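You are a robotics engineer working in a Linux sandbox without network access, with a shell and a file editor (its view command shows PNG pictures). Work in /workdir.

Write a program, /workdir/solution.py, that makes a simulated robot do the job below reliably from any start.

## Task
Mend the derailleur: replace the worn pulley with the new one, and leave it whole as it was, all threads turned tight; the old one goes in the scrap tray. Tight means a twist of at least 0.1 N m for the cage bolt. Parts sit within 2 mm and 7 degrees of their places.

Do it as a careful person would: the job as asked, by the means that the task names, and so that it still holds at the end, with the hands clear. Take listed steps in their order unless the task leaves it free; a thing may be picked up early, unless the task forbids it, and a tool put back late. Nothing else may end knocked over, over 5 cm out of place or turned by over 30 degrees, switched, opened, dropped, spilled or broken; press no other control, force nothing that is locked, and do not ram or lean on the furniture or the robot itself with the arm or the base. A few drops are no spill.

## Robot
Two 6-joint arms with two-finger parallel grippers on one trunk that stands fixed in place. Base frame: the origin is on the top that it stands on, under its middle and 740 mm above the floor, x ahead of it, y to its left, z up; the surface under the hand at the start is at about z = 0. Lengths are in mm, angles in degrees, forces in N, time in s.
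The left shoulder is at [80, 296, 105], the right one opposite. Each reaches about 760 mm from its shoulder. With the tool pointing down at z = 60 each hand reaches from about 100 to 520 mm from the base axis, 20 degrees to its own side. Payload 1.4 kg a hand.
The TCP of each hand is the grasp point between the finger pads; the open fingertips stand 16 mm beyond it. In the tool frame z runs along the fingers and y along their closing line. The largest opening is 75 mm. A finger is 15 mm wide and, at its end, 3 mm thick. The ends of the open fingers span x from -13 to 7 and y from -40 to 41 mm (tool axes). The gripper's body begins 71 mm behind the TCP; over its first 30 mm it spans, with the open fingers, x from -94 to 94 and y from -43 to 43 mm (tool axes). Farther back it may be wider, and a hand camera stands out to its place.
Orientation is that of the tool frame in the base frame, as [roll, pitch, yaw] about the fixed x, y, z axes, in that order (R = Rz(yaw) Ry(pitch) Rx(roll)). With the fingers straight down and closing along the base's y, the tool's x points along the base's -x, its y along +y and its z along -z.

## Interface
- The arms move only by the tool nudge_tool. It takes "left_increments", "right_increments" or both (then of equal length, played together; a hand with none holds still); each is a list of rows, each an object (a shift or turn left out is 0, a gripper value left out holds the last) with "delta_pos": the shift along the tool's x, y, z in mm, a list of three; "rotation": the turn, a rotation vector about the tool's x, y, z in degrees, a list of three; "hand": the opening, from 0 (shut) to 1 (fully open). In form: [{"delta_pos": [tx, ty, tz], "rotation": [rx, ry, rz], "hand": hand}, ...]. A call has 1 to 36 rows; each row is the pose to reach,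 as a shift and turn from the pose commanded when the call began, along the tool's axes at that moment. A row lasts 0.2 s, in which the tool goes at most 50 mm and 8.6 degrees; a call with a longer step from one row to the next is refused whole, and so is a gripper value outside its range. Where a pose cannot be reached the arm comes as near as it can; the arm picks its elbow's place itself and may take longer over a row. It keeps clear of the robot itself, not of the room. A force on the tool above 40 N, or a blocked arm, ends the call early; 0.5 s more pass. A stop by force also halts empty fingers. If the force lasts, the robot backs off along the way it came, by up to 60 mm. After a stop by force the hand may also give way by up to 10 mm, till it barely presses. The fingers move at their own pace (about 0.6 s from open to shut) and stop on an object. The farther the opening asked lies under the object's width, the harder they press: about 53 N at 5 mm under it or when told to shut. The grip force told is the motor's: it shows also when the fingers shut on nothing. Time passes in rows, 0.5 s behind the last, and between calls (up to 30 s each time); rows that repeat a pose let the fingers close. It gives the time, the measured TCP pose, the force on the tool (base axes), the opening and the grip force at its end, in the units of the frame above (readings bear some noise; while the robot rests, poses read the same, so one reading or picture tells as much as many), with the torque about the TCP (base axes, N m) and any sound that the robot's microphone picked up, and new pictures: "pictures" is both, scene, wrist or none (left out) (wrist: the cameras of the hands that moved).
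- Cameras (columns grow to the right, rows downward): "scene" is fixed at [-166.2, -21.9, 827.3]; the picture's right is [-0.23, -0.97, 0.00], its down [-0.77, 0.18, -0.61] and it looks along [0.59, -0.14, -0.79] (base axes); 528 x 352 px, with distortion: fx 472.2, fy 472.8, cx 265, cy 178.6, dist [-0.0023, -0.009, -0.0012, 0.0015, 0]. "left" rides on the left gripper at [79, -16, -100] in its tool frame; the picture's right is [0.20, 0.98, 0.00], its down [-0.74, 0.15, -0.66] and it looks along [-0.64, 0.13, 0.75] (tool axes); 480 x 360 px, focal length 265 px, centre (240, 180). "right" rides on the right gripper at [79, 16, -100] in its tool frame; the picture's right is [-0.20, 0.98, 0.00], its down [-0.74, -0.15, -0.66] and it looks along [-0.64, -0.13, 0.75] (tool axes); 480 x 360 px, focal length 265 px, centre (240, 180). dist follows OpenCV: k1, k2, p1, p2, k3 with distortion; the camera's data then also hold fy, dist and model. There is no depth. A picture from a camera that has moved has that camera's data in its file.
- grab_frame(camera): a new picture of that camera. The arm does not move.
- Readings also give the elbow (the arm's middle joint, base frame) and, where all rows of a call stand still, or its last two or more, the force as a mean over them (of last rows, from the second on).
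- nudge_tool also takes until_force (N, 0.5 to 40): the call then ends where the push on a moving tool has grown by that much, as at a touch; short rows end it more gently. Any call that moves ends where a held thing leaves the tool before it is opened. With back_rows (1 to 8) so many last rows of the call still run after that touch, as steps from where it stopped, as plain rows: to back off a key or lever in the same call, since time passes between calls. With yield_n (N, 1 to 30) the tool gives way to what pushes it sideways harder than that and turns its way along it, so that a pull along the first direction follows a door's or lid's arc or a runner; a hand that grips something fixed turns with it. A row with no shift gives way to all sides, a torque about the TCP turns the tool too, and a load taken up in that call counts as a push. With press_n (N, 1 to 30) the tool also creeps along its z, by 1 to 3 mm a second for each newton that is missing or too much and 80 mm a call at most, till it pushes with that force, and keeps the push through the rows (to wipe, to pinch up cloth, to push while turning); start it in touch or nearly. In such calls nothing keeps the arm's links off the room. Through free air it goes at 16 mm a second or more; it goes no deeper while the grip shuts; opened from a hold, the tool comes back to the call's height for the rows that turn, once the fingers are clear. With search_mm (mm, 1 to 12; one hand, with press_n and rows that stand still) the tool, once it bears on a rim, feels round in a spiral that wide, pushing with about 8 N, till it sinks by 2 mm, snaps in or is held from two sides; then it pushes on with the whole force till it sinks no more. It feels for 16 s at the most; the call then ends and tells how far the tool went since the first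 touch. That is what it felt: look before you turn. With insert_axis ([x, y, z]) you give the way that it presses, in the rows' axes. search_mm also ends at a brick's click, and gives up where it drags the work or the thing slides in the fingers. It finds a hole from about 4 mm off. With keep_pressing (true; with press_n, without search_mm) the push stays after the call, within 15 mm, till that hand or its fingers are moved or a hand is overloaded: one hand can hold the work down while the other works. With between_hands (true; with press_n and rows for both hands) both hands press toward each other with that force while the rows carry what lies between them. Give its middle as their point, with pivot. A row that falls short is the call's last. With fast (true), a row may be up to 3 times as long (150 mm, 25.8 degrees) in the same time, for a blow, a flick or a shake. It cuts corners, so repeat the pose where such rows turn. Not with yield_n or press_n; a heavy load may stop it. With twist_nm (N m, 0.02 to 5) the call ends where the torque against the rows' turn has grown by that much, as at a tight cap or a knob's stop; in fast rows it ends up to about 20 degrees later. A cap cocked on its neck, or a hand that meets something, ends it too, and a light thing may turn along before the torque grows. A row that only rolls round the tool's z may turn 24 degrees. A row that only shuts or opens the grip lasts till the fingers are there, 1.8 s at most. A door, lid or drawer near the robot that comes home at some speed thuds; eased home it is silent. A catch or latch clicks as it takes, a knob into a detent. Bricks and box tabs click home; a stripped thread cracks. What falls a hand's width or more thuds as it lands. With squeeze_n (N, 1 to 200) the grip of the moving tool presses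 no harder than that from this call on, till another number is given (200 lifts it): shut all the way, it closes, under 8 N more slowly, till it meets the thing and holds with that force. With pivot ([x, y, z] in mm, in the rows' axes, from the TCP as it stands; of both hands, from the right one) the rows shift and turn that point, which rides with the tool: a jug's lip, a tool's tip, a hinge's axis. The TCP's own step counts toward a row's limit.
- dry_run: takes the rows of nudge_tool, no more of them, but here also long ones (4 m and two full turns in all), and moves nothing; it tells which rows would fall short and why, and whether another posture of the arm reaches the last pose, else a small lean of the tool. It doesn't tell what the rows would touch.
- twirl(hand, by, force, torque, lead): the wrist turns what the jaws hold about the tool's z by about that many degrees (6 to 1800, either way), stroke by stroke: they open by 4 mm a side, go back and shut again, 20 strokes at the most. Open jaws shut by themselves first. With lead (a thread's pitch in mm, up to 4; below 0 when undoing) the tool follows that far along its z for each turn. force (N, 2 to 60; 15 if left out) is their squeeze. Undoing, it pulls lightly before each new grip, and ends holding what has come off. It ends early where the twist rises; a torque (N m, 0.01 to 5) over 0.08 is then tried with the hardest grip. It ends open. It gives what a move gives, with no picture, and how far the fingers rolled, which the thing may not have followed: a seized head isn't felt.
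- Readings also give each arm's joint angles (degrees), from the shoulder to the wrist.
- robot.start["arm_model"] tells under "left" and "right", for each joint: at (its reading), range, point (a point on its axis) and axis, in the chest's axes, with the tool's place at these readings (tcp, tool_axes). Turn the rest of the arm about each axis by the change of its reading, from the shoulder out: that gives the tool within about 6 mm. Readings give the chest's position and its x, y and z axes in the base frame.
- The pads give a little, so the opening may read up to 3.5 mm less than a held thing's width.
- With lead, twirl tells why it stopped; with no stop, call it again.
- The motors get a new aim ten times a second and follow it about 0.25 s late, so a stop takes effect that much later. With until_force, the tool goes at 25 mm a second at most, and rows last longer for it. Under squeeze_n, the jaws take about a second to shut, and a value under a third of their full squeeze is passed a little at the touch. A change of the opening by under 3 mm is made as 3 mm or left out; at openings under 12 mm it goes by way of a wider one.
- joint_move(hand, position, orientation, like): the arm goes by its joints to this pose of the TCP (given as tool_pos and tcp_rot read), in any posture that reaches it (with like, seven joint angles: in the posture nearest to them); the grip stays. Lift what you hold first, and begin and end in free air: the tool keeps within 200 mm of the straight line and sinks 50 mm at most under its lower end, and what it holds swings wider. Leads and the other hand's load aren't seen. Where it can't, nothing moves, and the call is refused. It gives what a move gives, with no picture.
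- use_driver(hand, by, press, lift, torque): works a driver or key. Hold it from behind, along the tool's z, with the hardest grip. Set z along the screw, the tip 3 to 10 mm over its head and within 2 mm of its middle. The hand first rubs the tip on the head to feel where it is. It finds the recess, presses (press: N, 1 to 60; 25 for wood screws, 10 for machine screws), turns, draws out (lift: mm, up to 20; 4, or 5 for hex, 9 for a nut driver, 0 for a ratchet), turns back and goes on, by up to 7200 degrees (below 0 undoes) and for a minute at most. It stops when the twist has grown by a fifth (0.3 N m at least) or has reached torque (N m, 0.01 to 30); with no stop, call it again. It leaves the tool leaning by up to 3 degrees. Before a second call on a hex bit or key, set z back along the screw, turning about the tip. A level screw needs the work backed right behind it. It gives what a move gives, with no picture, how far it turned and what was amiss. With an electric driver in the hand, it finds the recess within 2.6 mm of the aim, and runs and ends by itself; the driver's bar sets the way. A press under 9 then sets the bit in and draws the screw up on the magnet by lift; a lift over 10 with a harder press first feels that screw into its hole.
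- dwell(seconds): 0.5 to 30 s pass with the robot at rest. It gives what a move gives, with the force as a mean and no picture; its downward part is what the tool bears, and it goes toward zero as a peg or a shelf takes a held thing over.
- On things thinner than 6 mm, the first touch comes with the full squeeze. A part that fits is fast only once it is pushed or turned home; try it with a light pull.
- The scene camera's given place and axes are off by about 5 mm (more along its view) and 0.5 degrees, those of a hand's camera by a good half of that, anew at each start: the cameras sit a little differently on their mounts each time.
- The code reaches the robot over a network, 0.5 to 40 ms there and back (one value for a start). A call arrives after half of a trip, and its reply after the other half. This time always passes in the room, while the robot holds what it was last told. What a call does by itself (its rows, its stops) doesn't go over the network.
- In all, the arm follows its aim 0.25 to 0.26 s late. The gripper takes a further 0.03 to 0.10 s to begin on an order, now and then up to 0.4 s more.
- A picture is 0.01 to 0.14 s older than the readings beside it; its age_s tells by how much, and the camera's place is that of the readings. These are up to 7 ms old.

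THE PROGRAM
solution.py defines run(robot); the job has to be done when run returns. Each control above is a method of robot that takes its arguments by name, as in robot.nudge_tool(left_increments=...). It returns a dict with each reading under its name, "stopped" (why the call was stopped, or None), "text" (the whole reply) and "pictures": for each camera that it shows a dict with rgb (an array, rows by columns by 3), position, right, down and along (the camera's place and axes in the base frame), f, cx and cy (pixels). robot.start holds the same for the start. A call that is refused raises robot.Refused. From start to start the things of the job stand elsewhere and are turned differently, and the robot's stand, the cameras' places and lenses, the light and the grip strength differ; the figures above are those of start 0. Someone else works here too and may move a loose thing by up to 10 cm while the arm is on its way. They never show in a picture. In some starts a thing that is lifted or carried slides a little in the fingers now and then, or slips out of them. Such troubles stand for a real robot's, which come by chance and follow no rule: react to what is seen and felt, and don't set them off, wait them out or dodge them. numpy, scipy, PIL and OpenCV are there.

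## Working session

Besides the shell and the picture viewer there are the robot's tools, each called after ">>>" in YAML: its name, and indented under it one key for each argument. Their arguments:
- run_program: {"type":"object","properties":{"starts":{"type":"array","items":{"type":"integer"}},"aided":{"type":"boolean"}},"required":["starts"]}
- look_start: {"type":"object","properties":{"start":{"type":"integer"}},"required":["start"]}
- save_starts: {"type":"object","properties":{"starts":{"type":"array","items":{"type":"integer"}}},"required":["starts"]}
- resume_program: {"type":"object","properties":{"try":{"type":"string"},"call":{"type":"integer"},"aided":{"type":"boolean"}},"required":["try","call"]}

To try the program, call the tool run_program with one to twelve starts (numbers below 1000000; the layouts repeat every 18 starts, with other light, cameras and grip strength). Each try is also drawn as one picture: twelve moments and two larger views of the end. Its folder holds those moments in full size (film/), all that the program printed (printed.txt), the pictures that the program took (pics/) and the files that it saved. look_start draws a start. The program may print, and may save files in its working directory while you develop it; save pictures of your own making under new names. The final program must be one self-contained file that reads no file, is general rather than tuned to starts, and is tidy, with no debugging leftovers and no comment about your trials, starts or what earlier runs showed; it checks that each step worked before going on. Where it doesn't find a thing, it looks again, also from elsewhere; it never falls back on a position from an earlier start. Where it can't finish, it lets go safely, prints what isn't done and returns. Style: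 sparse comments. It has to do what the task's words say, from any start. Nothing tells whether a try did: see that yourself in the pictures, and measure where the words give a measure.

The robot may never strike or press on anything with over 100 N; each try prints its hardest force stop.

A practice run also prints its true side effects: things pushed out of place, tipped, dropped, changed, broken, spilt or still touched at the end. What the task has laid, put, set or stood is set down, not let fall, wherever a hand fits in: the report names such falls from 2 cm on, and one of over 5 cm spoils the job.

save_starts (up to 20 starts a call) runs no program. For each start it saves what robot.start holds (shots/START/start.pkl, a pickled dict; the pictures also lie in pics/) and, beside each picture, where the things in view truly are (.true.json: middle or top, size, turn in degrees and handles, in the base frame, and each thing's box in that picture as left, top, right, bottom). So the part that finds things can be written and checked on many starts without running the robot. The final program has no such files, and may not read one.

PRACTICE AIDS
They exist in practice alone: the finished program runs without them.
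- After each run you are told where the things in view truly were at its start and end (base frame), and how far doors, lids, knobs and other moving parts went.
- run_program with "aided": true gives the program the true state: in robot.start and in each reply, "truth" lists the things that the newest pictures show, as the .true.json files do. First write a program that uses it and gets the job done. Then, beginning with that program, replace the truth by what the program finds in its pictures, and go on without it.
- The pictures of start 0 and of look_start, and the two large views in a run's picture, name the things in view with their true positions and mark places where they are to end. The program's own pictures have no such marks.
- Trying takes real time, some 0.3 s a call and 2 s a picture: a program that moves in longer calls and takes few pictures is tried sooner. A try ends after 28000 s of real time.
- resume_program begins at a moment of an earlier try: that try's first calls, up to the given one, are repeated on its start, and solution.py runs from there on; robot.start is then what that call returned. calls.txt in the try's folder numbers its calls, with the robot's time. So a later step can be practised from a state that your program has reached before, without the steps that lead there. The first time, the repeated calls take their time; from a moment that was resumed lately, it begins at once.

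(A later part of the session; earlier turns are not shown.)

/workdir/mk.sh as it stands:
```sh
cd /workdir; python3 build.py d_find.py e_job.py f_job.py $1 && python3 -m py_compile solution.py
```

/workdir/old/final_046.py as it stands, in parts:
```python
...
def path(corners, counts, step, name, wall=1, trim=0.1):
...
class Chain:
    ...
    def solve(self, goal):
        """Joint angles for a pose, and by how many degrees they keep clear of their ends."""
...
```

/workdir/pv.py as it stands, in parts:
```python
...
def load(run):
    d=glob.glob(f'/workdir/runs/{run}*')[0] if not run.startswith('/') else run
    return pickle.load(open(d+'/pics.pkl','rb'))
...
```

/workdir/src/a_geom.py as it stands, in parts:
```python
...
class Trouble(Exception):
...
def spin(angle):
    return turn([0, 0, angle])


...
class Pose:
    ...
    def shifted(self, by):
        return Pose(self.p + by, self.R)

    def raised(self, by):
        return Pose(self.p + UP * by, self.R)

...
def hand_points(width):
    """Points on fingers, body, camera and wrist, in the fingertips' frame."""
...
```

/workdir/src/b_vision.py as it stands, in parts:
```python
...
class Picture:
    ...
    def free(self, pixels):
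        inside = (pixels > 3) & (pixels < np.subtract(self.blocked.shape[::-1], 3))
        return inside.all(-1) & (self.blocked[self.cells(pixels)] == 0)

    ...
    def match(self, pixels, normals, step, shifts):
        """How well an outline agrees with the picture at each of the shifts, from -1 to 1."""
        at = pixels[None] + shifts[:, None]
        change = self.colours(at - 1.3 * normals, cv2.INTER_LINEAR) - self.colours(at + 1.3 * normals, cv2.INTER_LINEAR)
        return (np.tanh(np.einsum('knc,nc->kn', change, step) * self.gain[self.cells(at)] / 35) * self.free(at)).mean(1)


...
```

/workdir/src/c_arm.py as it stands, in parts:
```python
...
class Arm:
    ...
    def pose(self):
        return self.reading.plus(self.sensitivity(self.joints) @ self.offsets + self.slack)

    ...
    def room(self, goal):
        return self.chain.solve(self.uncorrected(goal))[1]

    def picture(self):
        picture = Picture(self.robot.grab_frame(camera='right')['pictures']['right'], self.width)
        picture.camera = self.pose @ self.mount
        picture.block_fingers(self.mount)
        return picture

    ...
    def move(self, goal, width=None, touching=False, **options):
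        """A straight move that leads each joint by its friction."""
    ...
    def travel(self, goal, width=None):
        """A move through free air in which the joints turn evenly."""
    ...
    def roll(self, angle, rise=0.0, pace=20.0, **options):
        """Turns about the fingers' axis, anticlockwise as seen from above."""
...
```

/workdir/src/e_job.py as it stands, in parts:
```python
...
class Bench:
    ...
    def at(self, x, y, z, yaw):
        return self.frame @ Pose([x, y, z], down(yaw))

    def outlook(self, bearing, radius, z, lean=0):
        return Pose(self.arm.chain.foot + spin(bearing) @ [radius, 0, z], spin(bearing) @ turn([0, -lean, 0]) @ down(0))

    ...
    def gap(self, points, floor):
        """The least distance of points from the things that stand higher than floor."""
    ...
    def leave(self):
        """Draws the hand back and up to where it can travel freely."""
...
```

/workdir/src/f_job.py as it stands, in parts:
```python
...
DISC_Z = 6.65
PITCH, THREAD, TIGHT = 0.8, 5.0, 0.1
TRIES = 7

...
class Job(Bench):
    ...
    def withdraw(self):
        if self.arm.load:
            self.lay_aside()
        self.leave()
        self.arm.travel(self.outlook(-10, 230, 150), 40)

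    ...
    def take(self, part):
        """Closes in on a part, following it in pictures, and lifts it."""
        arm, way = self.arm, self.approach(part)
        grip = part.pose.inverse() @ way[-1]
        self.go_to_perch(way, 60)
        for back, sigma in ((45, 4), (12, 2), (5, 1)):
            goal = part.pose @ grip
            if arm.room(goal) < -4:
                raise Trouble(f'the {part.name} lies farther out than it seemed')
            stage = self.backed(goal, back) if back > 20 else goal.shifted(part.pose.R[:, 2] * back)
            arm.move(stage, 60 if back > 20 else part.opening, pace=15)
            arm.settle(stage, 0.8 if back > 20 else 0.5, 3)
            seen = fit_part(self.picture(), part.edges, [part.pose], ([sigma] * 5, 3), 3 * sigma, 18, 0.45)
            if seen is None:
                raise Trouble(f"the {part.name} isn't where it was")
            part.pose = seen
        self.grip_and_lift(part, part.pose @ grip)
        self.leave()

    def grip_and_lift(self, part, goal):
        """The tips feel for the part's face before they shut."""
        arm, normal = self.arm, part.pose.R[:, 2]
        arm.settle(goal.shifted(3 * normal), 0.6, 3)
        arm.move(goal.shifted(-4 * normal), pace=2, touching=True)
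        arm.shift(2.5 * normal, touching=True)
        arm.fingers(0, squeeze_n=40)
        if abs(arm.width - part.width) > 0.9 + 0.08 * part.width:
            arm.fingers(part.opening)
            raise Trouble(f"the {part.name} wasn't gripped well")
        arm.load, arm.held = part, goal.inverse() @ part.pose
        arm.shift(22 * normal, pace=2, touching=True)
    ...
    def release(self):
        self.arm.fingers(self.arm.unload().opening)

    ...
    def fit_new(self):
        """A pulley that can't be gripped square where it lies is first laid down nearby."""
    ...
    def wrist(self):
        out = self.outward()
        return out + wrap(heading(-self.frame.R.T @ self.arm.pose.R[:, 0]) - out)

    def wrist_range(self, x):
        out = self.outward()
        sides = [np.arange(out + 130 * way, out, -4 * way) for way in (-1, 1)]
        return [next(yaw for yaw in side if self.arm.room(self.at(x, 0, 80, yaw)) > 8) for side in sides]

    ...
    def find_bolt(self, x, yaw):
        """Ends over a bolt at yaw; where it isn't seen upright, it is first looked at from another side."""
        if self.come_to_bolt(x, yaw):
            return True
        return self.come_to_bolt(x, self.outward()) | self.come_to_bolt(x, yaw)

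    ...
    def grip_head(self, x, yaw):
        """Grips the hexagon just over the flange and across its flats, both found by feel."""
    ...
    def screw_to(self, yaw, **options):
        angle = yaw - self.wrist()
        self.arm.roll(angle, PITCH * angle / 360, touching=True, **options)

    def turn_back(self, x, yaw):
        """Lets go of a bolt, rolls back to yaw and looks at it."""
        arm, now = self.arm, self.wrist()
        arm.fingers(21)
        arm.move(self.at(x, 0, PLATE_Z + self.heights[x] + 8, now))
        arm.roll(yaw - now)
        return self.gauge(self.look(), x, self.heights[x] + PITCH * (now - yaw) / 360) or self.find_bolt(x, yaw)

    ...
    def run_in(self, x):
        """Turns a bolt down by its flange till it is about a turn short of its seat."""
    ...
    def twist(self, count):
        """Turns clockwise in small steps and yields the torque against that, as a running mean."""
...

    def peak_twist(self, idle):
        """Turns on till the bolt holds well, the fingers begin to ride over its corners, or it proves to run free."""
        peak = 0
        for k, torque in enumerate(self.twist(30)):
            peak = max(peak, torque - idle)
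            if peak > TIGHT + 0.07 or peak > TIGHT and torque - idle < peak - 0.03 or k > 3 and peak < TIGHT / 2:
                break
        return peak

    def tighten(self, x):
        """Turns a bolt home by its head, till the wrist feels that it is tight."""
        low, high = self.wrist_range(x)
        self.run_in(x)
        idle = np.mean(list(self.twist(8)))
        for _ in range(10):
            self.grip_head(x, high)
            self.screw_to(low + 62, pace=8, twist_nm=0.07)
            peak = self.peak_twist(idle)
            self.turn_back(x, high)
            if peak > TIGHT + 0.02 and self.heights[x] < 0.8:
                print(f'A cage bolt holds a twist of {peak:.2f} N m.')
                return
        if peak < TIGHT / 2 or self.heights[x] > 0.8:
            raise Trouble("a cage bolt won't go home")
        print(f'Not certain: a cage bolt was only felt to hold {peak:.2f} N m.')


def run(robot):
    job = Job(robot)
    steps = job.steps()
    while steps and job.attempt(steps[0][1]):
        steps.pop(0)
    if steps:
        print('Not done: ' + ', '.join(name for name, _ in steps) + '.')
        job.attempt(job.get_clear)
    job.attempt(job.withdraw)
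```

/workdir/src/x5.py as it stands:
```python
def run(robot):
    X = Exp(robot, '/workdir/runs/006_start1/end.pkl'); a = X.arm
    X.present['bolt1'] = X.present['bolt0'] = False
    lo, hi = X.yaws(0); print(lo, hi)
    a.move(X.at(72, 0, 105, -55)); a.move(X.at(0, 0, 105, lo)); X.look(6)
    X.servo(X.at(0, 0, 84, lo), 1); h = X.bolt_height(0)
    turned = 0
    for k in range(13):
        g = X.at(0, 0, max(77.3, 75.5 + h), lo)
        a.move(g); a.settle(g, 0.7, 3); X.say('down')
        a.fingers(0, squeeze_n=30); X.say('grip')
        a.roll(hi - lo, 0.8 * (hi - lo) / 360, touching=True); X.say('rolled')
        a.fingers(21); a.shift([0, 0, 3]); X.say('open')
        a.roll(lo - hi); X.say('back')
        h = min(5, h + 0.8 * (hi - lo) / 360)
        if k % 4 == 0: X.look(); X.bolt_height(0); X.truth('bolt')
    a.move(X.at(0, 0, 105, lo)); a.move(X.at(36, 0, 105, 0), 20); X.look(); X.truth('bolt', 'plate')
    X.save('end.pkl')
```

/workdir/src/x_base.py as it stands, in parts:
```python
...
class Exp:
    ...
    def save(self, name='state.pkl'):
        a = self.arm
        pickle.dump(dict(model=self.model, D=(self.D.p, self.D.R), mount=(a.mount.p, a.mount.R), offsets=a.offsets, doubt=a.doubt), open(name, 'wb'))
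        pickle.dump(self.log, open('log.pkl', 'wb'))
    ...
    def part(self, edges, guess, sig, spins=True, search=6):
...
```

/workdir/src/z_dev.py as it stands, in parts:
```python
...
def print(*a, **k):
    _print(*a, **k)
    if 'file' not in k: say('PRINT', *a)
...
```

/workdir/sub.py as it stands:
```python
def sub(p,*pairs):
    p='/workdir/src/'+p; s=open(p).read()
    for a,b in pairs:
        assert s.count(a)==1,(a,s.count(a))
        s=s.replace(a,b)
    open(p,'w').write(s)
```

>>> run_program:
  starts: [0,1,5,7,9,13]
  aided: true

```text
start 0: the program ran to its end; ended at 603 s after 510 calls; force stops 0; side effects: none; picture: runs/052_start0/film.png
truly, at the start (base frame, mm): guide pulley middle [341.0, -203.0, 67.0], turned -45.0 degrees; new pulley middle [472.0, -211.0, 5.0], turned -21.0 degrees; cage plate middle [366.0, -228.0, 80.0], turned -45.0 degrees; cage bolt middle [341.0, -202.0, 75.0], turned -45.0 degrees; cage bolt middle [392.0, -253.0, 75.0], turned -45.0 degrees; worn pulley middle [392.0, -254.0, 67.0], turned -45.0 degrees; scrap tray top [225.0, -30.0, 4.0], turned -45.0 degrees; derailleur parts board middle [539.0, -408.0, 26.0], turned -22.0 degrees; hex driver middle [619.0, -397.0, 84.0], turned -22.0 degrees; derailleur leaflet middle [624.0, -85.0, 133.0], turned -55.0 degrees; scrap tray middle [225.0, -30.0, 13.0], turned -45.0 degrees
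truly, at the end (base frame, mm): guide pulley middle [341.0, -203.0, 67.0], turned -45.0 degrees; new pulley middle [392.0, -254.0, 67.0], turned -18.0 degrees; cage plate middle [366.0, -228.0, 80.0], turned -45.0 degrees; cage bolt middle [341.0, -202.0, 79.0], turned -111.0 degrees; cage bolt middle [392.0, -253.0, 79.0], turned -144.0 degrees; worn pulley middle [230.0, -31.0, 9.0], turned 15.0 degrees; scrap tray top [225.0, -30.0, 4.0], turned -45.0 degrees; derailleur parts board middle [539.0, -408.0, 26.0], turned -22.0 degrees; scrap tray middle [225.0, -30.0, 13.0], turned -45.0 degrees; hex driver middle [619.0, -397.0, 84.0], turned -22.0 degrees; derailleur leaflet middle [624.0, -85.0, 133.0], turned -55.0 degrees
DROP at [ 49.4 -93.6  88.7  -0.3   0.3  15.2] phase 3
Setback: the cage plate was let fall.
ran through

start 1: the program ran to its end; ended at 560 s after 488 calls; force stops 0; side effects: none; picture: runs/052_start1/film.png
truly, at the start (base frame, mm): guide pulley middle [341.0, -203.0, 67.0], turned -45.0 degrees; new pulley middle [360.0, -281.0, 5.0], turned -11.0 degrees; cage plate middle [366.0, -228.0, 80.0], turned -45.0 degrees; cage bolt middle [341.0, -202.0, 75.0], turned -45.0 degrees; cage bolt middle [392.0, -253.0, 75.0], turned -45.0 degrees; worn pulley middle [392.0, -254.0, 67.0], turned -45.0 degrees; scrap tray top [225.0, -30.0, 4.0], turned -45.0 degrees; derailleur parts board middle [564.0, -419.0, 26.0], turned -66.0 degrees; hex driver middle [629.0, -467.0, 84.0], turned -66.0 degrees; scrap tray middle [225.0, -30.0, 13.0], turned -45.0 degrees; derailleur leaflet middle [567.0, 33.0, 133.0], turned -36.0 degrees
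truly, at the end (base frame, mm): guide pulley middle [341.0, -203.0, 67.0], turned -45.0 degrees; new pulley middle [391.0, -253.0, 67.0], turned 109.0 degrees; cage plate middle [366.0, -228.0, 80.0], turned -45.0 degrees; cage bolt middle [341.0, -202.0, 79.0], turned -127.0 degrees; cage bolt middle [392.0, -253.0, 79.0], turned -130.0 degrees; worn pulley middle [231.0, -30.0, 9.0], turned 16.0 degrees; scrap tray top [225.0, -30.0, 4.0], turned -45.0 degrees; derailleur parts board middle [564.0, -419.0, 26.0], turned -66.0 degrees; scrap tray middle [225.0, -30.0, 13.0], turned -45.0 degrees; hex driver middle [629.0, -467.0, 84.0], turned -66.0 degrees; derailleur leaflet middle [567.0, 33.0, 133.0], turned -36.0 degrees
DROP at [ 69.1 -79.8 119.6   0.1  -0.3  17.9] phase 3
Setback: the cage plate was let fall.
ran through

start 5: the program ran to its end; ended at 622 s after 513 calls; force stops 0; side effects: none; picture: runs/052_start5/film.png
truly, at the start (base frame, mm): guide pulley middle [341.0, -203.0, 67.0], turned -45.0 degrees; new pulley middle [493.0, -222.0, 5.0], turned 134.0 degrees; cage plate middle [366.0, -228.0, 80.0], turned -45.0 degrees; cage bolt middle [341.0, -202.0, 75.0], turned -45.0 degrees; cage bolt middle [392.0, -253.0, 75.0], turned -45.0 degrees; worn pulley middle [392.0, -254.0, 67.0], turned -45.0 degrees; scrap tray top [225.0, -30.0, 4.0], turned -45.0 degrees; derailleur parts board middle [604.0, -381.0, 26.0], turned -29.0 degrees; derailleur leaflet middle [512.0, 65.0, 133.0], turned -30.0 degrees; scrap tray middle [225.0, -30.0, 13.0], turned -45.0 degrees
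truly, at the end (base frame, mm): guide pulley middle [341.0, -203.0, 67.0], turned -45.0 degrees; new pulley middle [392.0, -252.0, 67.0], turned 71.0 degrees; cage plate middle [367.0, -228.0, 80.0], turned -45.0 degrees; cage bolt middle [341.0, -202.0, 79.0], turned -93.0 degrees; cage bolt middle [392.0, -253.0, 79.0], turned -57.0 degrees; worn pulley middle [228.0, -31.0, 9.0], turned 16.0 degrees; scrap tray top [225.0, -30.0, 4.0], turned -45.0 degrees; derailleur leaflet middle [512.0, 65.0, 133.0], turned -30.0 degrees; scrap tray middle [225.0, -30.0, 13.0], turned -45.0 degrees; derailleur parts board middle [604.0, -381.0, 26.0], turned -29.0 degrees; hex driver middle [685.0, -380.0, 84.0], turned -29.0 degrees
Setback: the new pulley isn't where it was.
DROP at [ 36.  -90.5  76.5  -0.5   0.4  15.3] phase 6
Setback: the cage plate was let fall.
ran through

start 7: the program ran to its end; ended at 382 s after 327 calls; force stops 0; side effects: none; picture: runs/052_start7/film.png
truly, at the start (base frame, mm): guide pulley middle [341.0, -203.0, 67.0], turned -45.0 degrees; new pulley middle [395.0, -304.0, 5.0], turned -155.0 degrees; cage plate middle [366.0, -228.0, 80.0], turned -45.0 degrees; cage bolt middle [341.0, -202.0, 75.0], turned -45.0 degrees; cage bolt middle [392.0, -253.0, 75.0], turned -45.0 degrees; worn pulley middle [392.0, -254.0, 67.0], turned -45.0 degrees; scrap tray top [225.0, -30.0, 4.0], turned -45.0 degrees; derailleur parts board middle [637.0, -373.0, 26.0], turned -58.0 degrees; hex driver middle [708.0, -412.0, 84.0], turned -58.0 degrees; scrap tray middle [225.0, -30.0, 13.0], turned -45.0 degrees; derailleur leaflet middle [580.0, 29.0, 133.0], turned -39.0 degrees
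truly, at the end (base frame, mm): guide pulley middle [341.0, -202.0, 67.0], turned -45.0 degrees; new pulley middle [395.0, -304.0, 5.0], turned -155.0 degrees; cage plate middle [330.0, -265.0, 14.0], turned -44.0 degrees; cage bolt middle [310.0, -269.0, 5.0], turned -62.0 degrees; worn pulley middle [392.0, -253.0, 67.0], turned -45.0 degrees; scrap tray top [225.0, -30.0, 4.0], turned -45.0 degrees; scrap tray middle [225.0, -30.0, 13.0], turned -45.0 degrees; derailleur parts board middle [637.0, -373.0, 26.0], turned -58.0 degrees; derailleur leaflet middle [580.0, 29.0, 133.0], turned -39.0 degrees; hex driver middle [708.0, -412.0, 84.0], turned -58.0 degrees
DROP at [ 40.8 -23.7 115.3   0.2  -0.    4.3] phase 3
Setback: the cage plate was let fall.
Setback: the hand can't get at the cage plate.
Setback: the hand can't get at the cage plate.
Setback: the hand can't get at the cage plate.
Setback: the hand can't get at the cage plate.
Setback: the hand can't get at the cage plate.
Setback: the hand can't get at the cage plate.
FAILED in taking the cage plate off call 326 Trouble('gave up')

start 9: the program ran to its end; ended at 581 s after 473 calls; force stops 0; side effects: none; picture: runs/052_start9/film.png
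truly, at the start (base frame, mm): guide pulley middle [270.0, -273.0, 67.0], turned -45.0 degrees; new pulley middle [482.0, -320.0, 5.0], turned -40.0 degrees; cage plate middle [296.0, -298.0, 80.0], turned -45.0 degrees; cage bolt middle [270.0, -273.0, 75.0], turned -45.0 degrees; cage bolt middle [321.0, -324.0, 75.0], turned -45.0 degrees; worn pulley middle [321.0, -324.0, 67.0], turned -45.0 degrees; scrap tray top [154.0, -100.0, 4.0], turned -45.0 degrees; derailleur parts board middle [409.0, -526.0, 26.0], turned -73.0 degrees; hex driver middle [468.0, -581.0, 84.0], turned -73.0 degrees; derailleur leaflet middle [514.0, -10.0, 133.0], turned -49.0 degrees; scrap tray middle [154.0, -100.0, 13.0], turned -45.0 degrees
truly, at the end (base frame, mm): guide pulley middle [270.0, -273.0, 67.0], turned -45.0 degrees; new pulley middle [322.0, -324.0, 67.0], turned -37.0 degrees; cage plate middle [295.0, -299.0, 80.0], turned -45.0 degrees; cage bolt middle [270.0, -273.0, 79.0], turned -44.0 degrees; cage bolt middle [321.0, -324.0, 79.0], turned -53.0 degrees; worn pulley middle [163.0, -97.0, 9.0], turned 31.0 degrees; scrap tray top [154.0, -100.0, 4.0], turned -45.0 degrees; derailleur parts board middle [409.0, -526.0, 26.0], turned -73.0 degrees; hex driver middle [468.0, -581.0, 84.0], turned -73.0 degrees; scrap tray middle [154.0, -100.0, 13.0], turned -45.0 degrees; derailleur leaflet middle [514.0, -10.0, 133.0], turned -49.0 degrees
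DROP at [ 10.2 136.3 115.9  -0.4   0.5  47.6] phase 6
Setback: the cage plate was let fall.
ran through

start 13: the program ran to its end; ended at 393 s after 346 calls; force stops 0; side effects: none; picture: runs/052_start13/film.png
truly, at the start (base frame, mm): guide pulley middle [341.0, -273.0, 67.0], turned -45.0 degrees; new pulley middle [556.0, -308.0, 5.0], turned 40.0 degrees; cage plate middle [366.0, -298.0, 80.0], turned -45.0 degrees; cage bolt middle [341.0, -273.0, 75.0], turned -45.0 degrees; cage bolt middle [392.0, -324.0, 75.0], turned -45.0 degrees; worn pulley middle [392.0, -324.0, 67.0], turned -45.0 degrees; scrap tray middle [225.0, -100.0, 13.0], turned -45.0 degrees; derailleur leaflet middle [560.0, -52.0, 133.0], turned -48.0 degrees; derailleur parts board middle [523.0, -535.0, 26.0], turned -61.0 degrees; hex driver middle [591.0, -578.0, 84.0], turned -61.0 degrees
truly, at the end (base frame, mm): guide pulley middle [341.0, -273.0, 67.0], turned -45.0 degrees; new pulley middle [556.0, -308.0, 5.0], turned 40.0 degrees; cage plate middle [332.0, -345.0, 7.0], turned 30.0 degrees; cage bolt middle [290.0, -311.0, 7.0], turned 149.0 degrees; cage bolt middle [212.0, -406.0, 5.0], turned -126.0 degrees; worn pulley middle [392.0, -324.0, 67.0], turned -45.0 degrees; scrap tray top [225.0, -100.0, 4.0], turned -45.0 degrees; scrap tray middle [225.0, -100.0, 13.0], turned -45.0 degrees; derailleur leaflet middle [560.0, -52.0, 133.0], turned -48.0 degrees; derailleur parts board middle [523.0, -535.0, 26.0], turned -61.0 degrees; hex driver middle [591.0, -578.0, 84.0], turned -61.0 degrees
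DROP at [ 38.5 -38.3 117.3   0.    0.1   6.3] phase 3
Setback: the cage plate was let fall.
Setback: the hand can't get at the cage plate.
Setback: the hand can't get at the cage plate.
Setback: the hand can't get at the cage plate.
Setback: the hand can't get at the cage plate.
Setback: the hand can't get at the cage plate.
Setback: the hand can't get at the cage plate.
FAILED in taking the cage plate off call 345 Trouble('gave up')
```

```bash
cd /workdir && python3 - <<'E'
import pickle,glob,numpy as np
for f in sorted(glob.glob('runs/0[3-5]*/pics.pkl')):
    try: S=pickle.load(open(f,'rb'))
    except Exception as e: continue
    seen={}
    for e in S['pics']:
        for t in e['truth'] or []:
            if 'centre' in t and t['name'] in('new pulley','scrap tray','hex driver','derailleur parts board','derailleur leaflet'):
                L=seen.setdefault(t['name'],[])
                if not L or np.linalg.norm(np.subtract(L[-1][0],t['centre']))>8: L.append((t['centre'],e['call'],e['who'][:40],t.get('tilt')))
    for n,L in seen.items():
        if len(L)>1 and (n!='new pulley' or np.linalg.norm(np.subtract(L[1][0],L[0][0])[:2])>25 and L[1][0][2]<19):
            a,b=np.array(L[0][0]),np.array(L[1][0]); r=lambda p: round(np.linalg.norm(p[:2]-[60,-300]))
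            print(f.split('/')[1],n,a,'->',b,'d',round(np.linalg.norm(a-b)),'r',r(a),r(b),L[1][1:])
E
python3 - <<'E'
import sys,pickle,types
sys.path.insert(0,'/workdir')
src=open('/workdir/old/final_046.py').read(); g={}; exec(src,g)
import numpy as np,glob
st=pickle.load(open(sorted(glob.glob('/workdir/shots/*/start.pkl'))[0],'rb'))
c=g['Chain'](st)
for lean in (0,15,30,39,45,55,65):
    for r in range(400,800,5):
        p=g['hub_grip'](g['Pose'](c.foot+[r,0,0]),0,lean)
        if c.solve(p)[1]<2: print(lean,r-5); break
E
```

```text
039_start25 new pulley [ 395. -304.    5.] -> [ 365. -363.    5.] d 66 r 335 311 (271, 'picture<grip_and_lift<pull_worn<scrap_wo', 0)
039_start29 new pulley [ 647. -302.    5.] -> [ 604. -271.    5.] d 53 r 587 545 (287, 'picture<take<fit_new', 0)
044_start55 new pulley [ 360. -281.    5.] -> [ 397. -369.    5.] d 95 r 301 344 (343, 'picture<take<fit_new', 0)
052_start5 new pulley [ 493. -222.    5.] -> [ 502. -167.    5.] d 56 r 440 462 (337, 'picture<take<fit_new', 0)
0 455
15 520
30 585
39 630
45 655
55 695
65 725
```

```bash
cd /workdir && python3 - <<'E'
from sub import sub
sub('f_job.py',('''        """Turns a bolt home by its head, till the wrist feels that it is tight."""
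        low, high = self.wrist_range(x)
        self.run_in(x)
        idle = np.mean(list(self.twist(8)))
        for _ in range(10):
''','''        """Turns a bolt home by its head, till the wrist feels that it is tight with a margin to spare."""
        low, high = self.wrist_range(x)
        self.run_in(x)
        idle, margin = np.mean(list(self.twist(8))), 0.06
        for _ in range(12):
'''),('''            if peak > TIGHT + 0.02 and self.heights[x] < 0.8:
                print(f'A cage bolt holds a twist of {peak:.2f} N m.')
                return
''','''            if peak > TIGHT + margin and self.heights[x] < 0.8:
                print(f'A cage bolt holds a twist of {peak:.2f} N m.')
                return
            if peak > TIGHT:
                margin = max(0.02, margin - 0.01)
'''),('self.outlook(-10, 230, 150), 40','self.outlook(-45, 230, 150), 40'))
E
cat > config.py <<'E'
import numpy as np
states=['044_start54/step10.pkl']
def bolts(job,g):
    job.arm.picture()
    return [t['yaw'] for t in g['STATE']['truth'] if 'bolt' in t['name']]
def sweep(job,step,n):
    out=[]
    for _ in range(n):
        job.arm.roll(step,pace=1,touching=True)
        out.append(job.arm.reply['right_wrist_torque'][2])
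    return np.array(out)
def lastone(job,g):
    x=72.0
    low,high=job.wrist_range(x)
    job.run_in(x)
    idle=np.mean(list(job.twist(8)))
    for k in range(10):
        job.grip_head(x,high); a=bolts(job,g); w=job.wrist()
        job.screw_to(low+62,pace=8,twist_nm=0.07)
        peak=job.peak_twist(idle); w2=job.wrist()
        job.turn_back(x,high)
        g['print'](k,'gripped',a,round(w),round(w2),'peak',round(peak,3),'after',bolts(job,g),round(job.heights[x],2))
    job.find_bolt(x,low+30); sweep(job,-1.5,4); idle=sweep(job,1.5,12)[2:].mean()
    job.grip_head(x,low+30)
    g['print']('breakaway',(sweep(job,1.5,28)-idle).round(2),bolts(job,g))
instead={10:lastone}
E
sh mk.sh z_dev.py
```

```text
(no output)
```

>>> resume_program:
  try: "044_start54"
  call: 707
  aided: true

```text
start 54: the program ran to its end; ended at 1228 s after 334 calls; force stops 0; side effects: none; picture: runs/053_start54/film.png
truly, at the start (base frame, mm): guide pulley middle [341.0, -203.0, 67.0], turned -45.0 degrees; new pulley middle [472.0, -211.0, 5.0], turned -21.0 degrees; cage plate middle [366.0, -228.0, 80.0], turned -45.0 degrees; cage bolt middle [341.0, -202.0, 75.0], turned -45.0 degrees; cage bolt middle [392.0, -253.0, 75.0], turned -45.0 degrees; worn pulley middle [392.0, -254.0, 67.0], turned -45.0 degrees; scrap tray top [225.0, -30.0, 4.0], turned -45.0 degrees; derailleur parts board middle [539.0, -408.0, 26.0], turned -22.0 degrees; hex driver middle [619.0, -397.0, 84.0], turned -22.0 degrees; derailleur leaflet middle [624.0, -85.0, 133.0], turned -55.0 degrees; scrap tray middle [225.0, -30.0, 13.0], turned -45.0 degrees
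truly, at the end (base frame, mm): guide pulley middle [341.0, -203.0, 67.0], turned -45.0 degrees; new pulley middle [392.0, -253.0, 67.0], turned -19.0 degrees; cage plate middle [366.0, -227.0, 80.0], turned -46.0 degrees; cage bolt middle [341.0, -202.0, 75.0], turned -137.0 degrees; cage bolt middle [392.0, -253.0, 75.0], turned -178.0 degrees; worn pulley middle [224.0, -27.0, 9.0], turned 14.0 degrees; scrap tray top [225.0, -30.0, 4.0], turned -45.0 degrees; scrap tray middle [225.0, -30.0, 13.0], turned -45.0 degrees; derailleur parts board middle [539.0, -408.0, 26.0], turned -22.0 degrees; derailleur leaflet middle [624.0, -85.0, 133.0], turned -55.0 degrees; hex driver middle [619.0, -397.0, 84.0], turned -22.0 degrees
0 gripped [-85.0] 171 -14 peak 0.007 after [91.0] 0.93
1 gripped [96.0] 171 -14 peak 0.027 after [-89.0] 0.57
2 gripped [-85.0] 171 -14 peak 0.01 after [91.0] 0.18
3 gripped [94.0] 171 -14 peak 0.017 after [-89.0] -0.1
4 gripped [-85.0] 171 66 peak 0.147 after [-172.0] -0.12
5 gripped [-172.0] 171 126 peak 0.142 after [-175.0] -0.15
6 gripped [-175.0] 171 120 peak 0.145 after [-178.0] -0.18
7 gripped [-178.0] 171 119 peak 0.152 after [180.0] -0.16
8 gripped [180.0] 171 154 peak 0.034 after [180.0] -0.17
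9 gripped [180.0] 171 154 peak 0.037 after [179.0] -0.15
breakaway [-0.06 -0.12 -0.09 -0.09 -0.08 -0.07 -0.09 -0.09 -0.07 -0.06 -0.07 -0.06 -0.07  0.01 -0.04 -0.01 -0.04  0.01  0.    0.05  0.05  0.05  0.04  0.04  0.06  0.08  0.12  0.11] [-137.0, -178.0]
ran through
Setback: the hand met something on its way.
```

```bash
cd /workdir && python3 - <<'E'
import re
out=[];cur=None
for l in open('runs/053_start54/trace.txt'):
    m=re.match(r'(\d+) \d+s (\S+) \d+ \[([^\]]*)\] F \[([^\]]*)\] Mz (\S+) w (\S+) g (\S+)(.*)',l)
    if l.startswith('PRINT'): print('\n',l.strip()[:70]); continue
    if not m: continue
    who=m.group(2); p=[float(v) for v in m.group(3).split()]
    if 'twist' in who or 'sweep' in who: print(f'{p[5]:.0f}:{m.group(5)}/{m.group(6)}',end=' ')
    elif 'grip_head' in who and (float(m.group(6))<12): print(f'[g {p[0]:.1f},{p[1]:.1f},{p[2]:.1f} y{p[5]:.0f} w{m.group(6)} Mz{m.group(5)}]',end=' ')
    elif 'screw_to' in who: print(f'[s {p[2]:.1f} y{p[5]:.0f} Mz{m.group(5)} w{m.group(6)} g{m.group(7)} {"STOP" if "stopped" in m.group(8) else ""}]',end=' ')
E
```

```text
169:0.02/20.7 167:0.02/20.7 165:0.03/20.7 163:0.01/20.7 161:0.04/20.7 159:0.0/20.7 157:0.03/20.7 155:0.05/20.7 [g 71.5,0.3,80.0 y171 w6.5 Mz-0.03] [g 72.0,0.2,80.5 y171 w6.1 Mz0.0] [g 72.3,0.3,80.2 y171 w6.1 Mz0.01] [s 79.9 y2 Mz-0.01 w6.1 g53.2 ] -0:0.04/6.1 -2:0.03/6.1 -4:0.02/6.1 -6:0.02/6.1 -8:0.01/6.1 -10:0.03/6.1 -12:0.05/6.1 -14:0.03/6.1 
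 PRINT 0 gripped [-85.0] 171 -14 peak 0.007 after [91.0] 0.93
[g 72.1,0.1,79.5 y171 w6.5 Mz0.0] [g 71.9,0.1,79.8 y171 w6.1 Mz-0.01] [g 72.7,-0.2,79.8 y171 w6.1 Mz-0.01] [s 79.6 y2 Mz0.03 w6.1 g53.5 ] -0:0.02/6.1 -2:0.03/6.1 -4:0.07/6.1 -6:0.04/6.1 -8:0.05/6.1 -10:0.04/6.1 -12:0.02/6.1 -14:0.03/6.1 
 PRINT 1 gripped [96.0] 171 -14 peak 0.027 after [-89.0] 0.57
[g 72.6,0.4,79.9 y171 w6.1 Mz0.03] [g 72.7,0.3,79.7 y171 w6.1 Mz-0.05] [g 72.5,0.5,79.6 y171 w6.1 Mz0.01] [s 79.3 y2 Mz0.01 w6.1 g53.6 ] -0:0.04/6.1 -2:0.04/6.1 -4:0.03/6.1 -6:0.02/6.1 -9:0.03/6.1 -10:-0.02/6.1 -12:0.01/6.1 -14:0.03/6.1 
 PRINT 2 gripped [-85.0] 171 -14 peak 0.01 after [91.0] 0.18
[g 72.2,0.7,78.5 y171 w7.1 Mz0.01] [g 72.5,0.5,78.7 y171 w6.1 Mz-0.03] [g 72.1,1.1,78.6 y171 w6.1 Mz0.02] [s 78.5 y2 Mz0.0 w6.1 g53.2 ] -1:0.0/6.1 -2:0.04/6.1 -4:0.03/6.1 -6:-0.01/6.1 -8:0.03/6.1 -10:0.04/6.1 -12:0.03/6.1 -14:0.06/6.1 
 PRINT 3 gripped [94.0] 171 -14 peak 0.017 after [-89.0] -0.1
[g 72.6,0.2,78.5 y171 w6.1 Mz-0.05] [g 72.4,0.4,78.5 y171 w6.1 Mz0.02] [g 72.7,0.3,78.5 y171 w6.1 Mz0.0] [s 78.8 y104 Mz-0.05 w6.1 g53.1 STOP] 103:0.05/6.1 102:0.03/6.1 100:0.11/6.1 98:0.07/6.1 96:0.06/6.1 94:0.11/6.1 92:0.11/6.1 90:0.13/6.1 88:0.11/6.1 86:0.16/6.1 84:0.1/6.1 83:0.17/6.1 80:0.16/6.1 78:0.15/6.5 76:0.2/6.5 74:0.15/6.5 72:0.12/6.5 70:0.14/6.5 68:0.15/6.5 66:0.06/6.8 
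 PRINT 4 gripped [-85.0] 171 66 peak 0.147 after [-172.0] -0.12
[g 72.3,0.1,79.0 y171 w7.1 Mz0.03] [g 72.3,0.1,79.0 y171 w6.8 Mz0.0] [g 72.9,-0.0,78.9 y171 w6.8 Mz-0.02] [s 79.2 y142 Mz0.01 w6.1 g52.7 STOP] 141:0.06/6.1 140:0.13/6.1 138:0.16/6.1 136:0.18/6.1 134:0.16/6.5 132:0.16/6.5 130:0.14/6.5 128:0.11/6.5 126:0.11/6.5 
 PRINT 5 gripped [-172.0] 171 126 peak 0.142 after [-175.0] -0.15
[g 72.6,0.1,77.7 y172 w7.1 Mz0.01] [g 73.0,-0.1,77.8 y171 w7.1 Mz0.0] [g 73.0,-0.1,77.9 y171 w7.1 Mz0.03] [s 78.6 y138 Mz0.06 w6.1 g53.3 STOP] 137:0.07/6.1 135:0.13/6.1 134:0.17/6.5 132:0.17/6.5 130:0.18/6.5 128:0.15/6.5 126:0.12/6.5 124:0.18/6.5 122:0.12/6.5 120:0.11/6.8 
 PRINT 6 gripped [-175.0] 171 120 peak 0.145 after [-178.0] -0.18
[g 73.2,-0.2,79.3 y171 w7.1 Mz0.01] [g 73.1,-0.3,79.4 y171 w6.8 Mz0.03] [g 72.6,0.2,79.1 y171 w6.8 Mz0.11] [s 79.7 y134 Mz0.06 w6.1 g53.3 STOP] 133:0.11/6.1 131:0.19/6.1 129:0.16/6.5 127:0.19/6.5 125:0.16/6.5 123:0.12/6.5 121:0.16/6.5 119:0.13/6.8 
 PRINT 7 gripped [-178.0] 171 119 peak 0.152 after [180.0] -0.16
[g 72.6,0.2,78.7 y171 w7.1 Mz0.01] [g 72.8,0.1,78.6 y171 w6.8 Mz0.04] [g 72.6,0.4,78.7 y171 w6.8 Mz0.06] [s 78.7 y170 Mz0.0 w6.8 g53.5 STOP] 169:0.07/6.8 167:0.04/6.8 165:0.09/6.8 162:0.03/6.8 160:0.01/6.8 158:0.0/6.8 156:-0.02/6.8 154:0.02/6.8 
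 PRINT 8 gripped [180.0] 171 154 peak 0.034 after [180.0] -0.17
[g 71.8,0.4,78.7 y171 w7.1 Mz0.02] [g 71.9,0.4,78.4 y171 w6.8 Mz0.01] [g 71.9,0.5,78.4 y171 w6.8 Mz0.01] [s 78.4 y170 Mz-0.02 w6.8 g53.0 STOP] 168:0.07/6.8 166:0.07/6.8 164:0.05/6.8 162:0.05/6.8 160:0.03/6.8 158:0.01/6.8 156:0.01/6.8 154:-0.05/6.8 
 PRINT 9 gripped [180.0] 171 154 peak 0.037 after [179.0] -0.15
-32:0.01/20.7 -34:-0.02/20.7 -35:0.01/20.7 -37:-0.02/20.7 -36:0.01/20.7 -34:0.0/20.7 -33:-0.03/20.7 -32:0.01/20.7 -30:-0.01/20.7 -29:0.0/20.7 -27:0.02/20.7 -26:0.01/20.7 -24:0.0/20.7 -22:-0.01/20.7 -21:-0.02/20.7 -20:0.01/20.7 [g 73.1,0.9,82.2 y-31 w0.0 Mz-0.02] [g 72.2,0.3,79.0 y-31 w6.8 Mz-0.02] [g 72.0,0.5,79.3 y-31 w6.5 Mz-0.07] [g 72.0,0.5,79.2 y-31 w6.5 Mz0.0] -30:-0.06/6.5 -29:-0.12/6.8 -28:-0.09/6.8 -26:-0.09/6.8 -24:-0.08/6.8 -23:-0.07/6.8 -21:-0.09/6.8 -20:-0.09/6.8 -18:-0.07/6.8 -17:-0.06/6.8 -15:-0.07/6.8 -14:-0.06/6.8 -12:-0.07/6.8 -11:0.01/6.8 -9:-0.04/6.8 -7:-0.01/6.8 -6:-0.04/6.8 -4:0.01/6.8 -2:0.0/6.8 -1:0.05/6.8 0:0.05/6.8 2:0.05/6.8 4:0.04/6.5 5:0.04/6.5 7:0.06/6.5 8:0.08/6.5 10:0.12/6.5 11:0.11/6.1 
 PRINT breakaway [-0.06 -0.12 -0.09 -0.09 -0.08 -0.07 -0.09 -0.09 -0.07

 PRINT ran through

 PRINT Setback: the hand met something on its way.
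```

```bash
cd /workdir && python3 - <<'E'
from sub import sub
s=open('src/f_job.py').read()
a=s.index('    def peak_twist'); b=s.index('def run(robot)')
s=s[:a]+'''    def peak_twist(self, idle, angle):
        """Turns on till the bolt holds well, the fingers begin to ride over its corners, or it proves to run free."""
        peak, resisted = 0, self.arm.reply['stopped']
        for k, torque in enumerate(self.twist(int(angle / 2))):
            peak = max(peak, torque - idle)
            rides_over = peak > ENOUGH and torque - idle < peak - 0.03
            runs_free = k > 3 and peak < TIGHT / 2 and not resisted
            if peak > AMPLE or rides_over or runs_free:
                break
        return peak

    def tighten(self, x):
        """Turns a bolt home by its head, till the wrist feels that it is tight."""
        low, high = self.wrist_range(x)
        self.run_in(x)
        idle = np.mean(list(self.twist(8)))
        for _ in range(10):
            self.grip_head(x, high)
            self.screw_to(low + 62, pace=8, twist_nm=0.07)
            peak = self.peak_twist(idle, min(90, self.wrist() - low))
            self.turn_back(x, high)
            if peak > ENOUGH and self.heights[x] < 0.8:
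                print(f'A cage bolt holds a twist of {peak:.2f} N m.')
                return
        if peak < TIGHT / 2 or self.heights[x] > 0.8:
            raise Trouble("a cage bolt won't go home")
        print(f'Not certain: a cage bolt was only felt to hold {peak:.2f} N m.')


'''+s[b:]
open('src/f_job.py','w').write(s)
sub('f_job.py',('PITCH, THREAD, TIGHT = 0.8, 5.0, 0.1\n','PITCH, THREAD = 0.8, 5.0\nTIGHT, ENOUGH, AMPLE = 0.1, 0.125, 0.17\n'))
c=open('config.py').read()
c=c.replace('job.peak_twist(idle)','job.peak_twist(idle,min(90,job.wrist()-low))').replace('range(10)','range(13)')
c=c.replace("job.find_bolt(x,low+30); sweep","job.find_bolt(x,low+55); sweep").replace("job.grip_head(x,low+30)","job.grip_head(x,low+55)").replace("bolts(job,g))\ninstead","bolts(job,g)); job.turn_back(x,job.wrist())\ninstead")
open('config.py','w').write(c)
E
sh mk.sh z_dev.py
```

```text
(no output)
```

>>> resume_program:
  try: "044_start54"
  call: 707
  aided: true

```text
start 54: the program ran to its end; ended at 1393 s after 474 calls; force stops 0; side effects: none; picture: runs/054_start54/film.png
truly, at the start (base frame, mm): guide pulley middle [341.0, -203.0, 67.0], turned -45.0 degrees; new pulley middle [472.0, -211.0, 5.0], turned -21.0 degrees; cage plate middle [366.0, -228.0, 80.0], turned -45.0 degrees; cage bolt middle [341.0, -202.0, 75.0], turned -45.0 degrees; cage bolt middle [392.0, -253.0, 75.0], turned -45.0 degrees; worn pulley middle [392.0, -254.0, 67.0], turned -45.0 degrees; scrap tray top [225.0, -30.0, 4.0], turned -45.0 degrees; derailleur parts board middle [539.0, -408.0, 26.0], turned -22.0 degrees; hex driver middle [619.0, -397.0, 84.0], turned -22.0 degrees; derailleur leaflet middle [624.0, -85.0, 133.0], turned -55.0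 degrees; scrap tray middle [225.0, -30.0, 13.0], turned -45.0 degrees
truly, at the end (base frame, mm): guide pulley middle [341.0, -203.0, 67.0], turned -45.0 degrees; new pulley middle [392.0, -253.0, 67.0], turned -19.0 degrees; cage plate middle [366.0, -228.0, 80.0], turned -46.0 degrees; cage bolt middle [341.0, -202.0, 75.0], turned -137.0 degrees; cage bolt middle [392.0, -253.0, 75.0], turned 178.0 degrees; worn pulley middle [224.0, -27.0, 9.0], turned 14.0 degrees; scrap tray top [225.0, -30.0, 4.0], turned -45.0 degrees; scrap tray middle [225.0, -30.0, 13.0], turned -45.0 degrees; derailleur parts board middle [539.0, -408.0, 26.0], turned -22.0 degrees; derailleur leaflet middle [624.0, -85.0, 133.0], turned -55.0 degrees; hex driver middle [619.0, -397.0, 84.0], turned -22.0 degrees
0 gripped [-85.0] 171 -14 peak 0.023 after [91.0] 1.01
1 gripped [97.0] 171 -14 peak 0.02 after [-89.0] 0.61
2 gripped [-85.0] 171 -14 peak 0.025 after [91.0] 0.21
3 gripped [96.0] 171 -14 peak 0.02 after [-89.0] -0.12
4 gripped [-84.0] 171 74 peak 0.165 after [-137.0, -171.0] -0.16
5 gripped [-171.0] 171 128 peak 0.162 after [-174.0] -0.16
6 gripped [-174.0] 172 129 peak 0.18 after [-137.0, -176.0] -0.19
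7 gripped [-176.0] 171 113 peak 0.15 after [-179.0] -0.13
8 gripped [-179.0] 171 111 peak 0.15 after [179.0] -0.17
9 gripped [179.0] 171 122 peak 0.178 after [177.0] -0.13
10 gripped [-137.0, 177.0] 151 123 peak 0.18 after [176.0] -0.19
11 gripped [176.0] 171 116 peak 0.182 after [175.0] -0.16
12 gripped [175.0] 171 108 peak 0.16 after [173.0] -0.2
breakaway [ 0.12  0.09  0.09  0.15  0.06  0.13  0.12  0.06  0.03 -0.01 -0.06 -0.1  -0.13 -0.13 -0.17 -0.17 -0.14 -0.15 -0.2  -0.13 -0.16 -0.12 -0.12 -0.09 -0.13 -0.13 -0.18 -0.06] [-137.0, 178.0]
ran through
```

```bash
cd /workdir && grep "truth new pulley" runs/044_start64/trace.txt | sed 's/  */ /g' | tr '\n' '|'; echo; python3 - <<'E'
import pickle,glob,json,numpy as np
from PIL import Image
import cv2
t={}
for f in sorted(glob.glob('shots/*/pics/*.true.json')+glob.glob('shots/*/*.true.json')):
    j=json.load(open(f)); j=j if isinstance(j,list) else j.get('things',j)
    for e in j:
        if isinstance(e,dict) and e.get('name')=='new pulley': t[f.split('/')[1]]=e.get('tilt')
print(t)
S=pickle.load(open('runs/044_start64/pics.pkl','rb'))
crops=[]
for e in S['pics']:
    for x in e['truth'] or []:
        if x['name']=='new pulley' and 'take' in e['who'] and 'centre' in x:
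            p,R=e['cam']; q=R.T@(S['frame'][1]@np.zeros(3)+np.array(x['centre'])-p)
            red=(e['rgb'][...,0].astype(int)-e['rgb'][...,1]>50)[:260]
            ys,xs=np.nonzero(red)
            if len(xs)<500: continue
            cx,cy=int(np.median(xs)),int(np.median(ys))
            im=cv2.getRectSubPix(np.ascontiguousarray(e['rgb']),(130,110),(cx,cy)); im=cv2.resize(im,None,fx=2.4,fy=2.4,interpolation=cv2.INTER_CUBIC)
            cv2.putText(im,f"{e['call']} tilt {x['tilt']}",(4,16),0,0.55,(255,255,0),2); crops.append(im)
crops=crops[:16]
while len(crops)%4: crops.append(0*crops[0])
Image.fromarray(np.vstack([np.hstack(crops[i:i+4]) for i in range(0,len(crops),4)])).save('tmp/m.png')
E
```

```text
 truth new pulley [280.7 48.8 17. ] -10.0 0| truth new pulley [280. 48.1 17. ] -10.0 0| truth new pulley [280. 48.1 37. ] -8.0 1| truth new pulley [84.9 -5.7 5. ] -10.0 180| truth new pulley [82.7 -6.4 21. ] -7.0 179| truth new pulley [138.6 -28.3 5. ] -3.0 180| truth new pulley [137.2 -29.7 21. ] -3.0 179| truth new pulley [ 72.1 0. 103. ] 13.0 180| truth new pulley [72.8 0.7 87. ] 13.0 179| truth new pulley [72.1 0. 85. ] 14.0 179| truth new pulley [71.4 0.7 67. ] 12.0 180|
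{'0': 0, '1': 0, '10': 0, '1000': 0, '11': 0, '12': 0, '13': 0, '15': 0, '16': 0, '17': 9, '19': 0, '2': 27, '21': 37, '3': 37, '4': 0, '5': 0, '6': 0, '7': 0, '8': 0, '9': 0}
```

View /workdir/tmp/m.png

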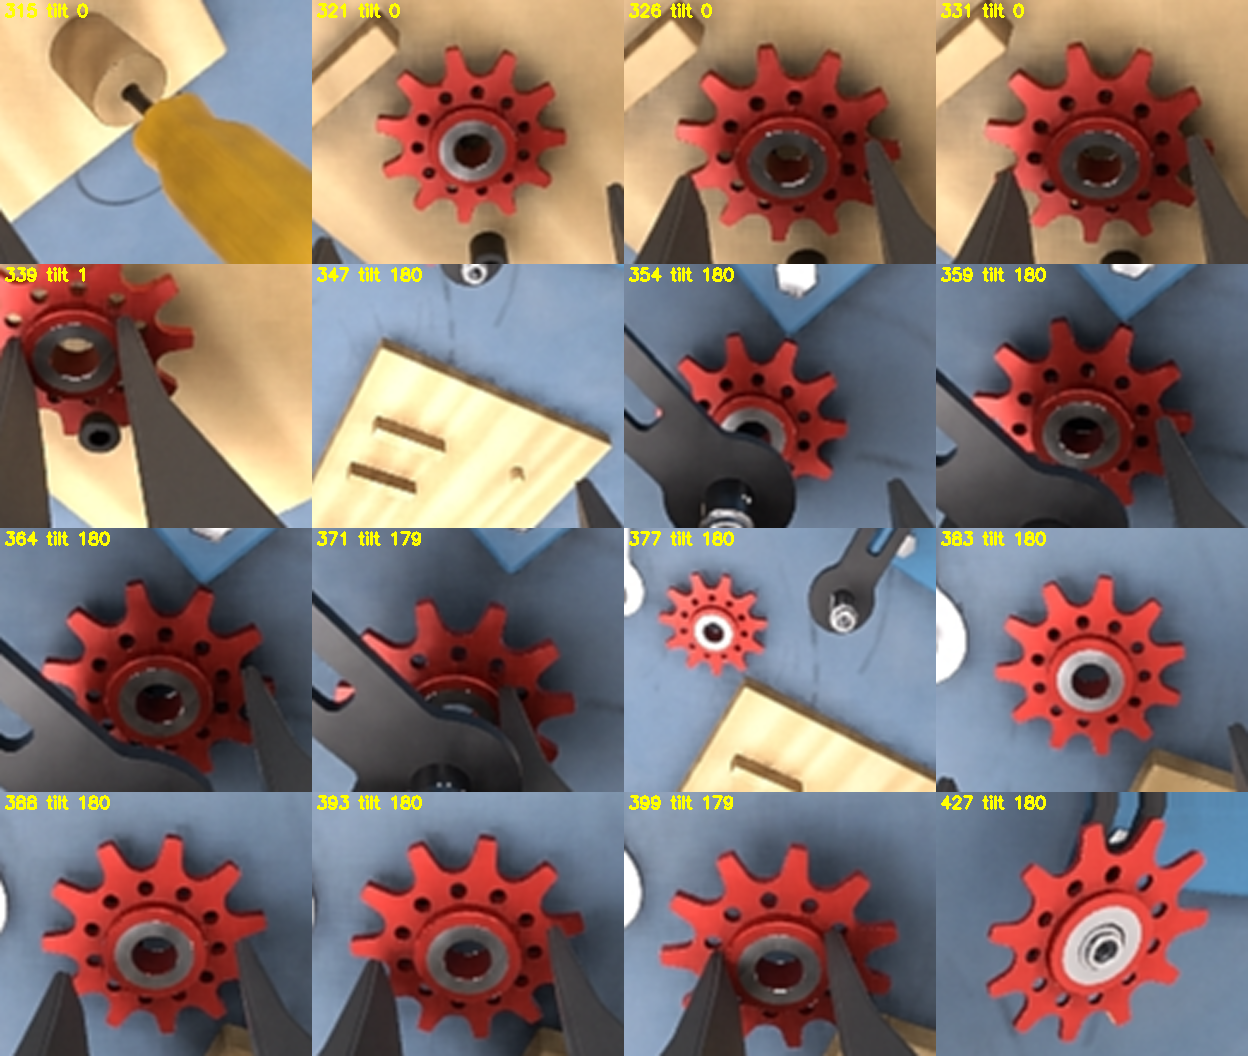

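```bash
cd /workdir && python3 - <<'E'
from sub import sub
sub('f_job.py',('''        self.grip_and_lift(part, part.pose @ grip)
        self.leave()
''','''        self.grip_and_lift(part, part.pose @ grip)
        self.draw_out()
        self.leave()

    def draw_out(self):
        """Moves a load that lay under the cage sideways till it can be raised."""
        arm = self.arm
        load, hand = (arm.pose @ arm.held)(arm.load.edges.points), arm.pose(hand_points(arm.width))
        if self.gap(load, 0) > 1:
            return
        for shift in (reach * spin(way)[:, 0] for reach in range(6, 70, 6) for way in range(0, 360, 30)):
            if self.gap(np.vstack([load, hand]) + shift, 0) > 3:
                return arm.move(arm.pose.shifted(shift), pace=6)
'''))
E
cat > config.py <<'E'
import numpy as np
states=['044_start54/step5.pkl']
last=5
def s5(job,g):
    S=g['STATE']; arm=job.arm; Pose=g['Pose']
    if 'todo' not in S: S['todo']=[((135,-9),(86,-6),-20),((62,-70),(62,-28),70),((110,40),(88,18),-110)]
    while S['todo']:
        a,b,yaw=S['todo'][0]
        if not arm.load: job.take(job.new)
        S['todo'].pop(0)
        best=max(range(0,360,10),key=lambda y:min(10,arm.room(job.at(*b,8,y)),arm.room(job.at(*a,105,y)))+min(job.gap(job.at(*p,z,y)(g['hand_points'](36)),20) for p in (a,b) for z in (8,22)))
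        g['print']('lay at',b,best,round(job.gap(job.at(*b,8,best)(g['hand_points'](36)),20),1))
        arm.travel(job.at(*a,110,best)); arm.move(job.at(*a,22,best),pace=10); arm.move(job.at(*b,22,best),pace=5)
        arm.move(job.at(*b,2,best),pace=2,touching=True); job.release(); arm.shift(np.array([0,0,16.]),pace=4)
        arm.move(job.at(*a,25,best),pace=5); job.leave()
    job.fit_new()
instead={5:s5}
E
sh mk.sh z_dev.py
```

```text
(no output)
```

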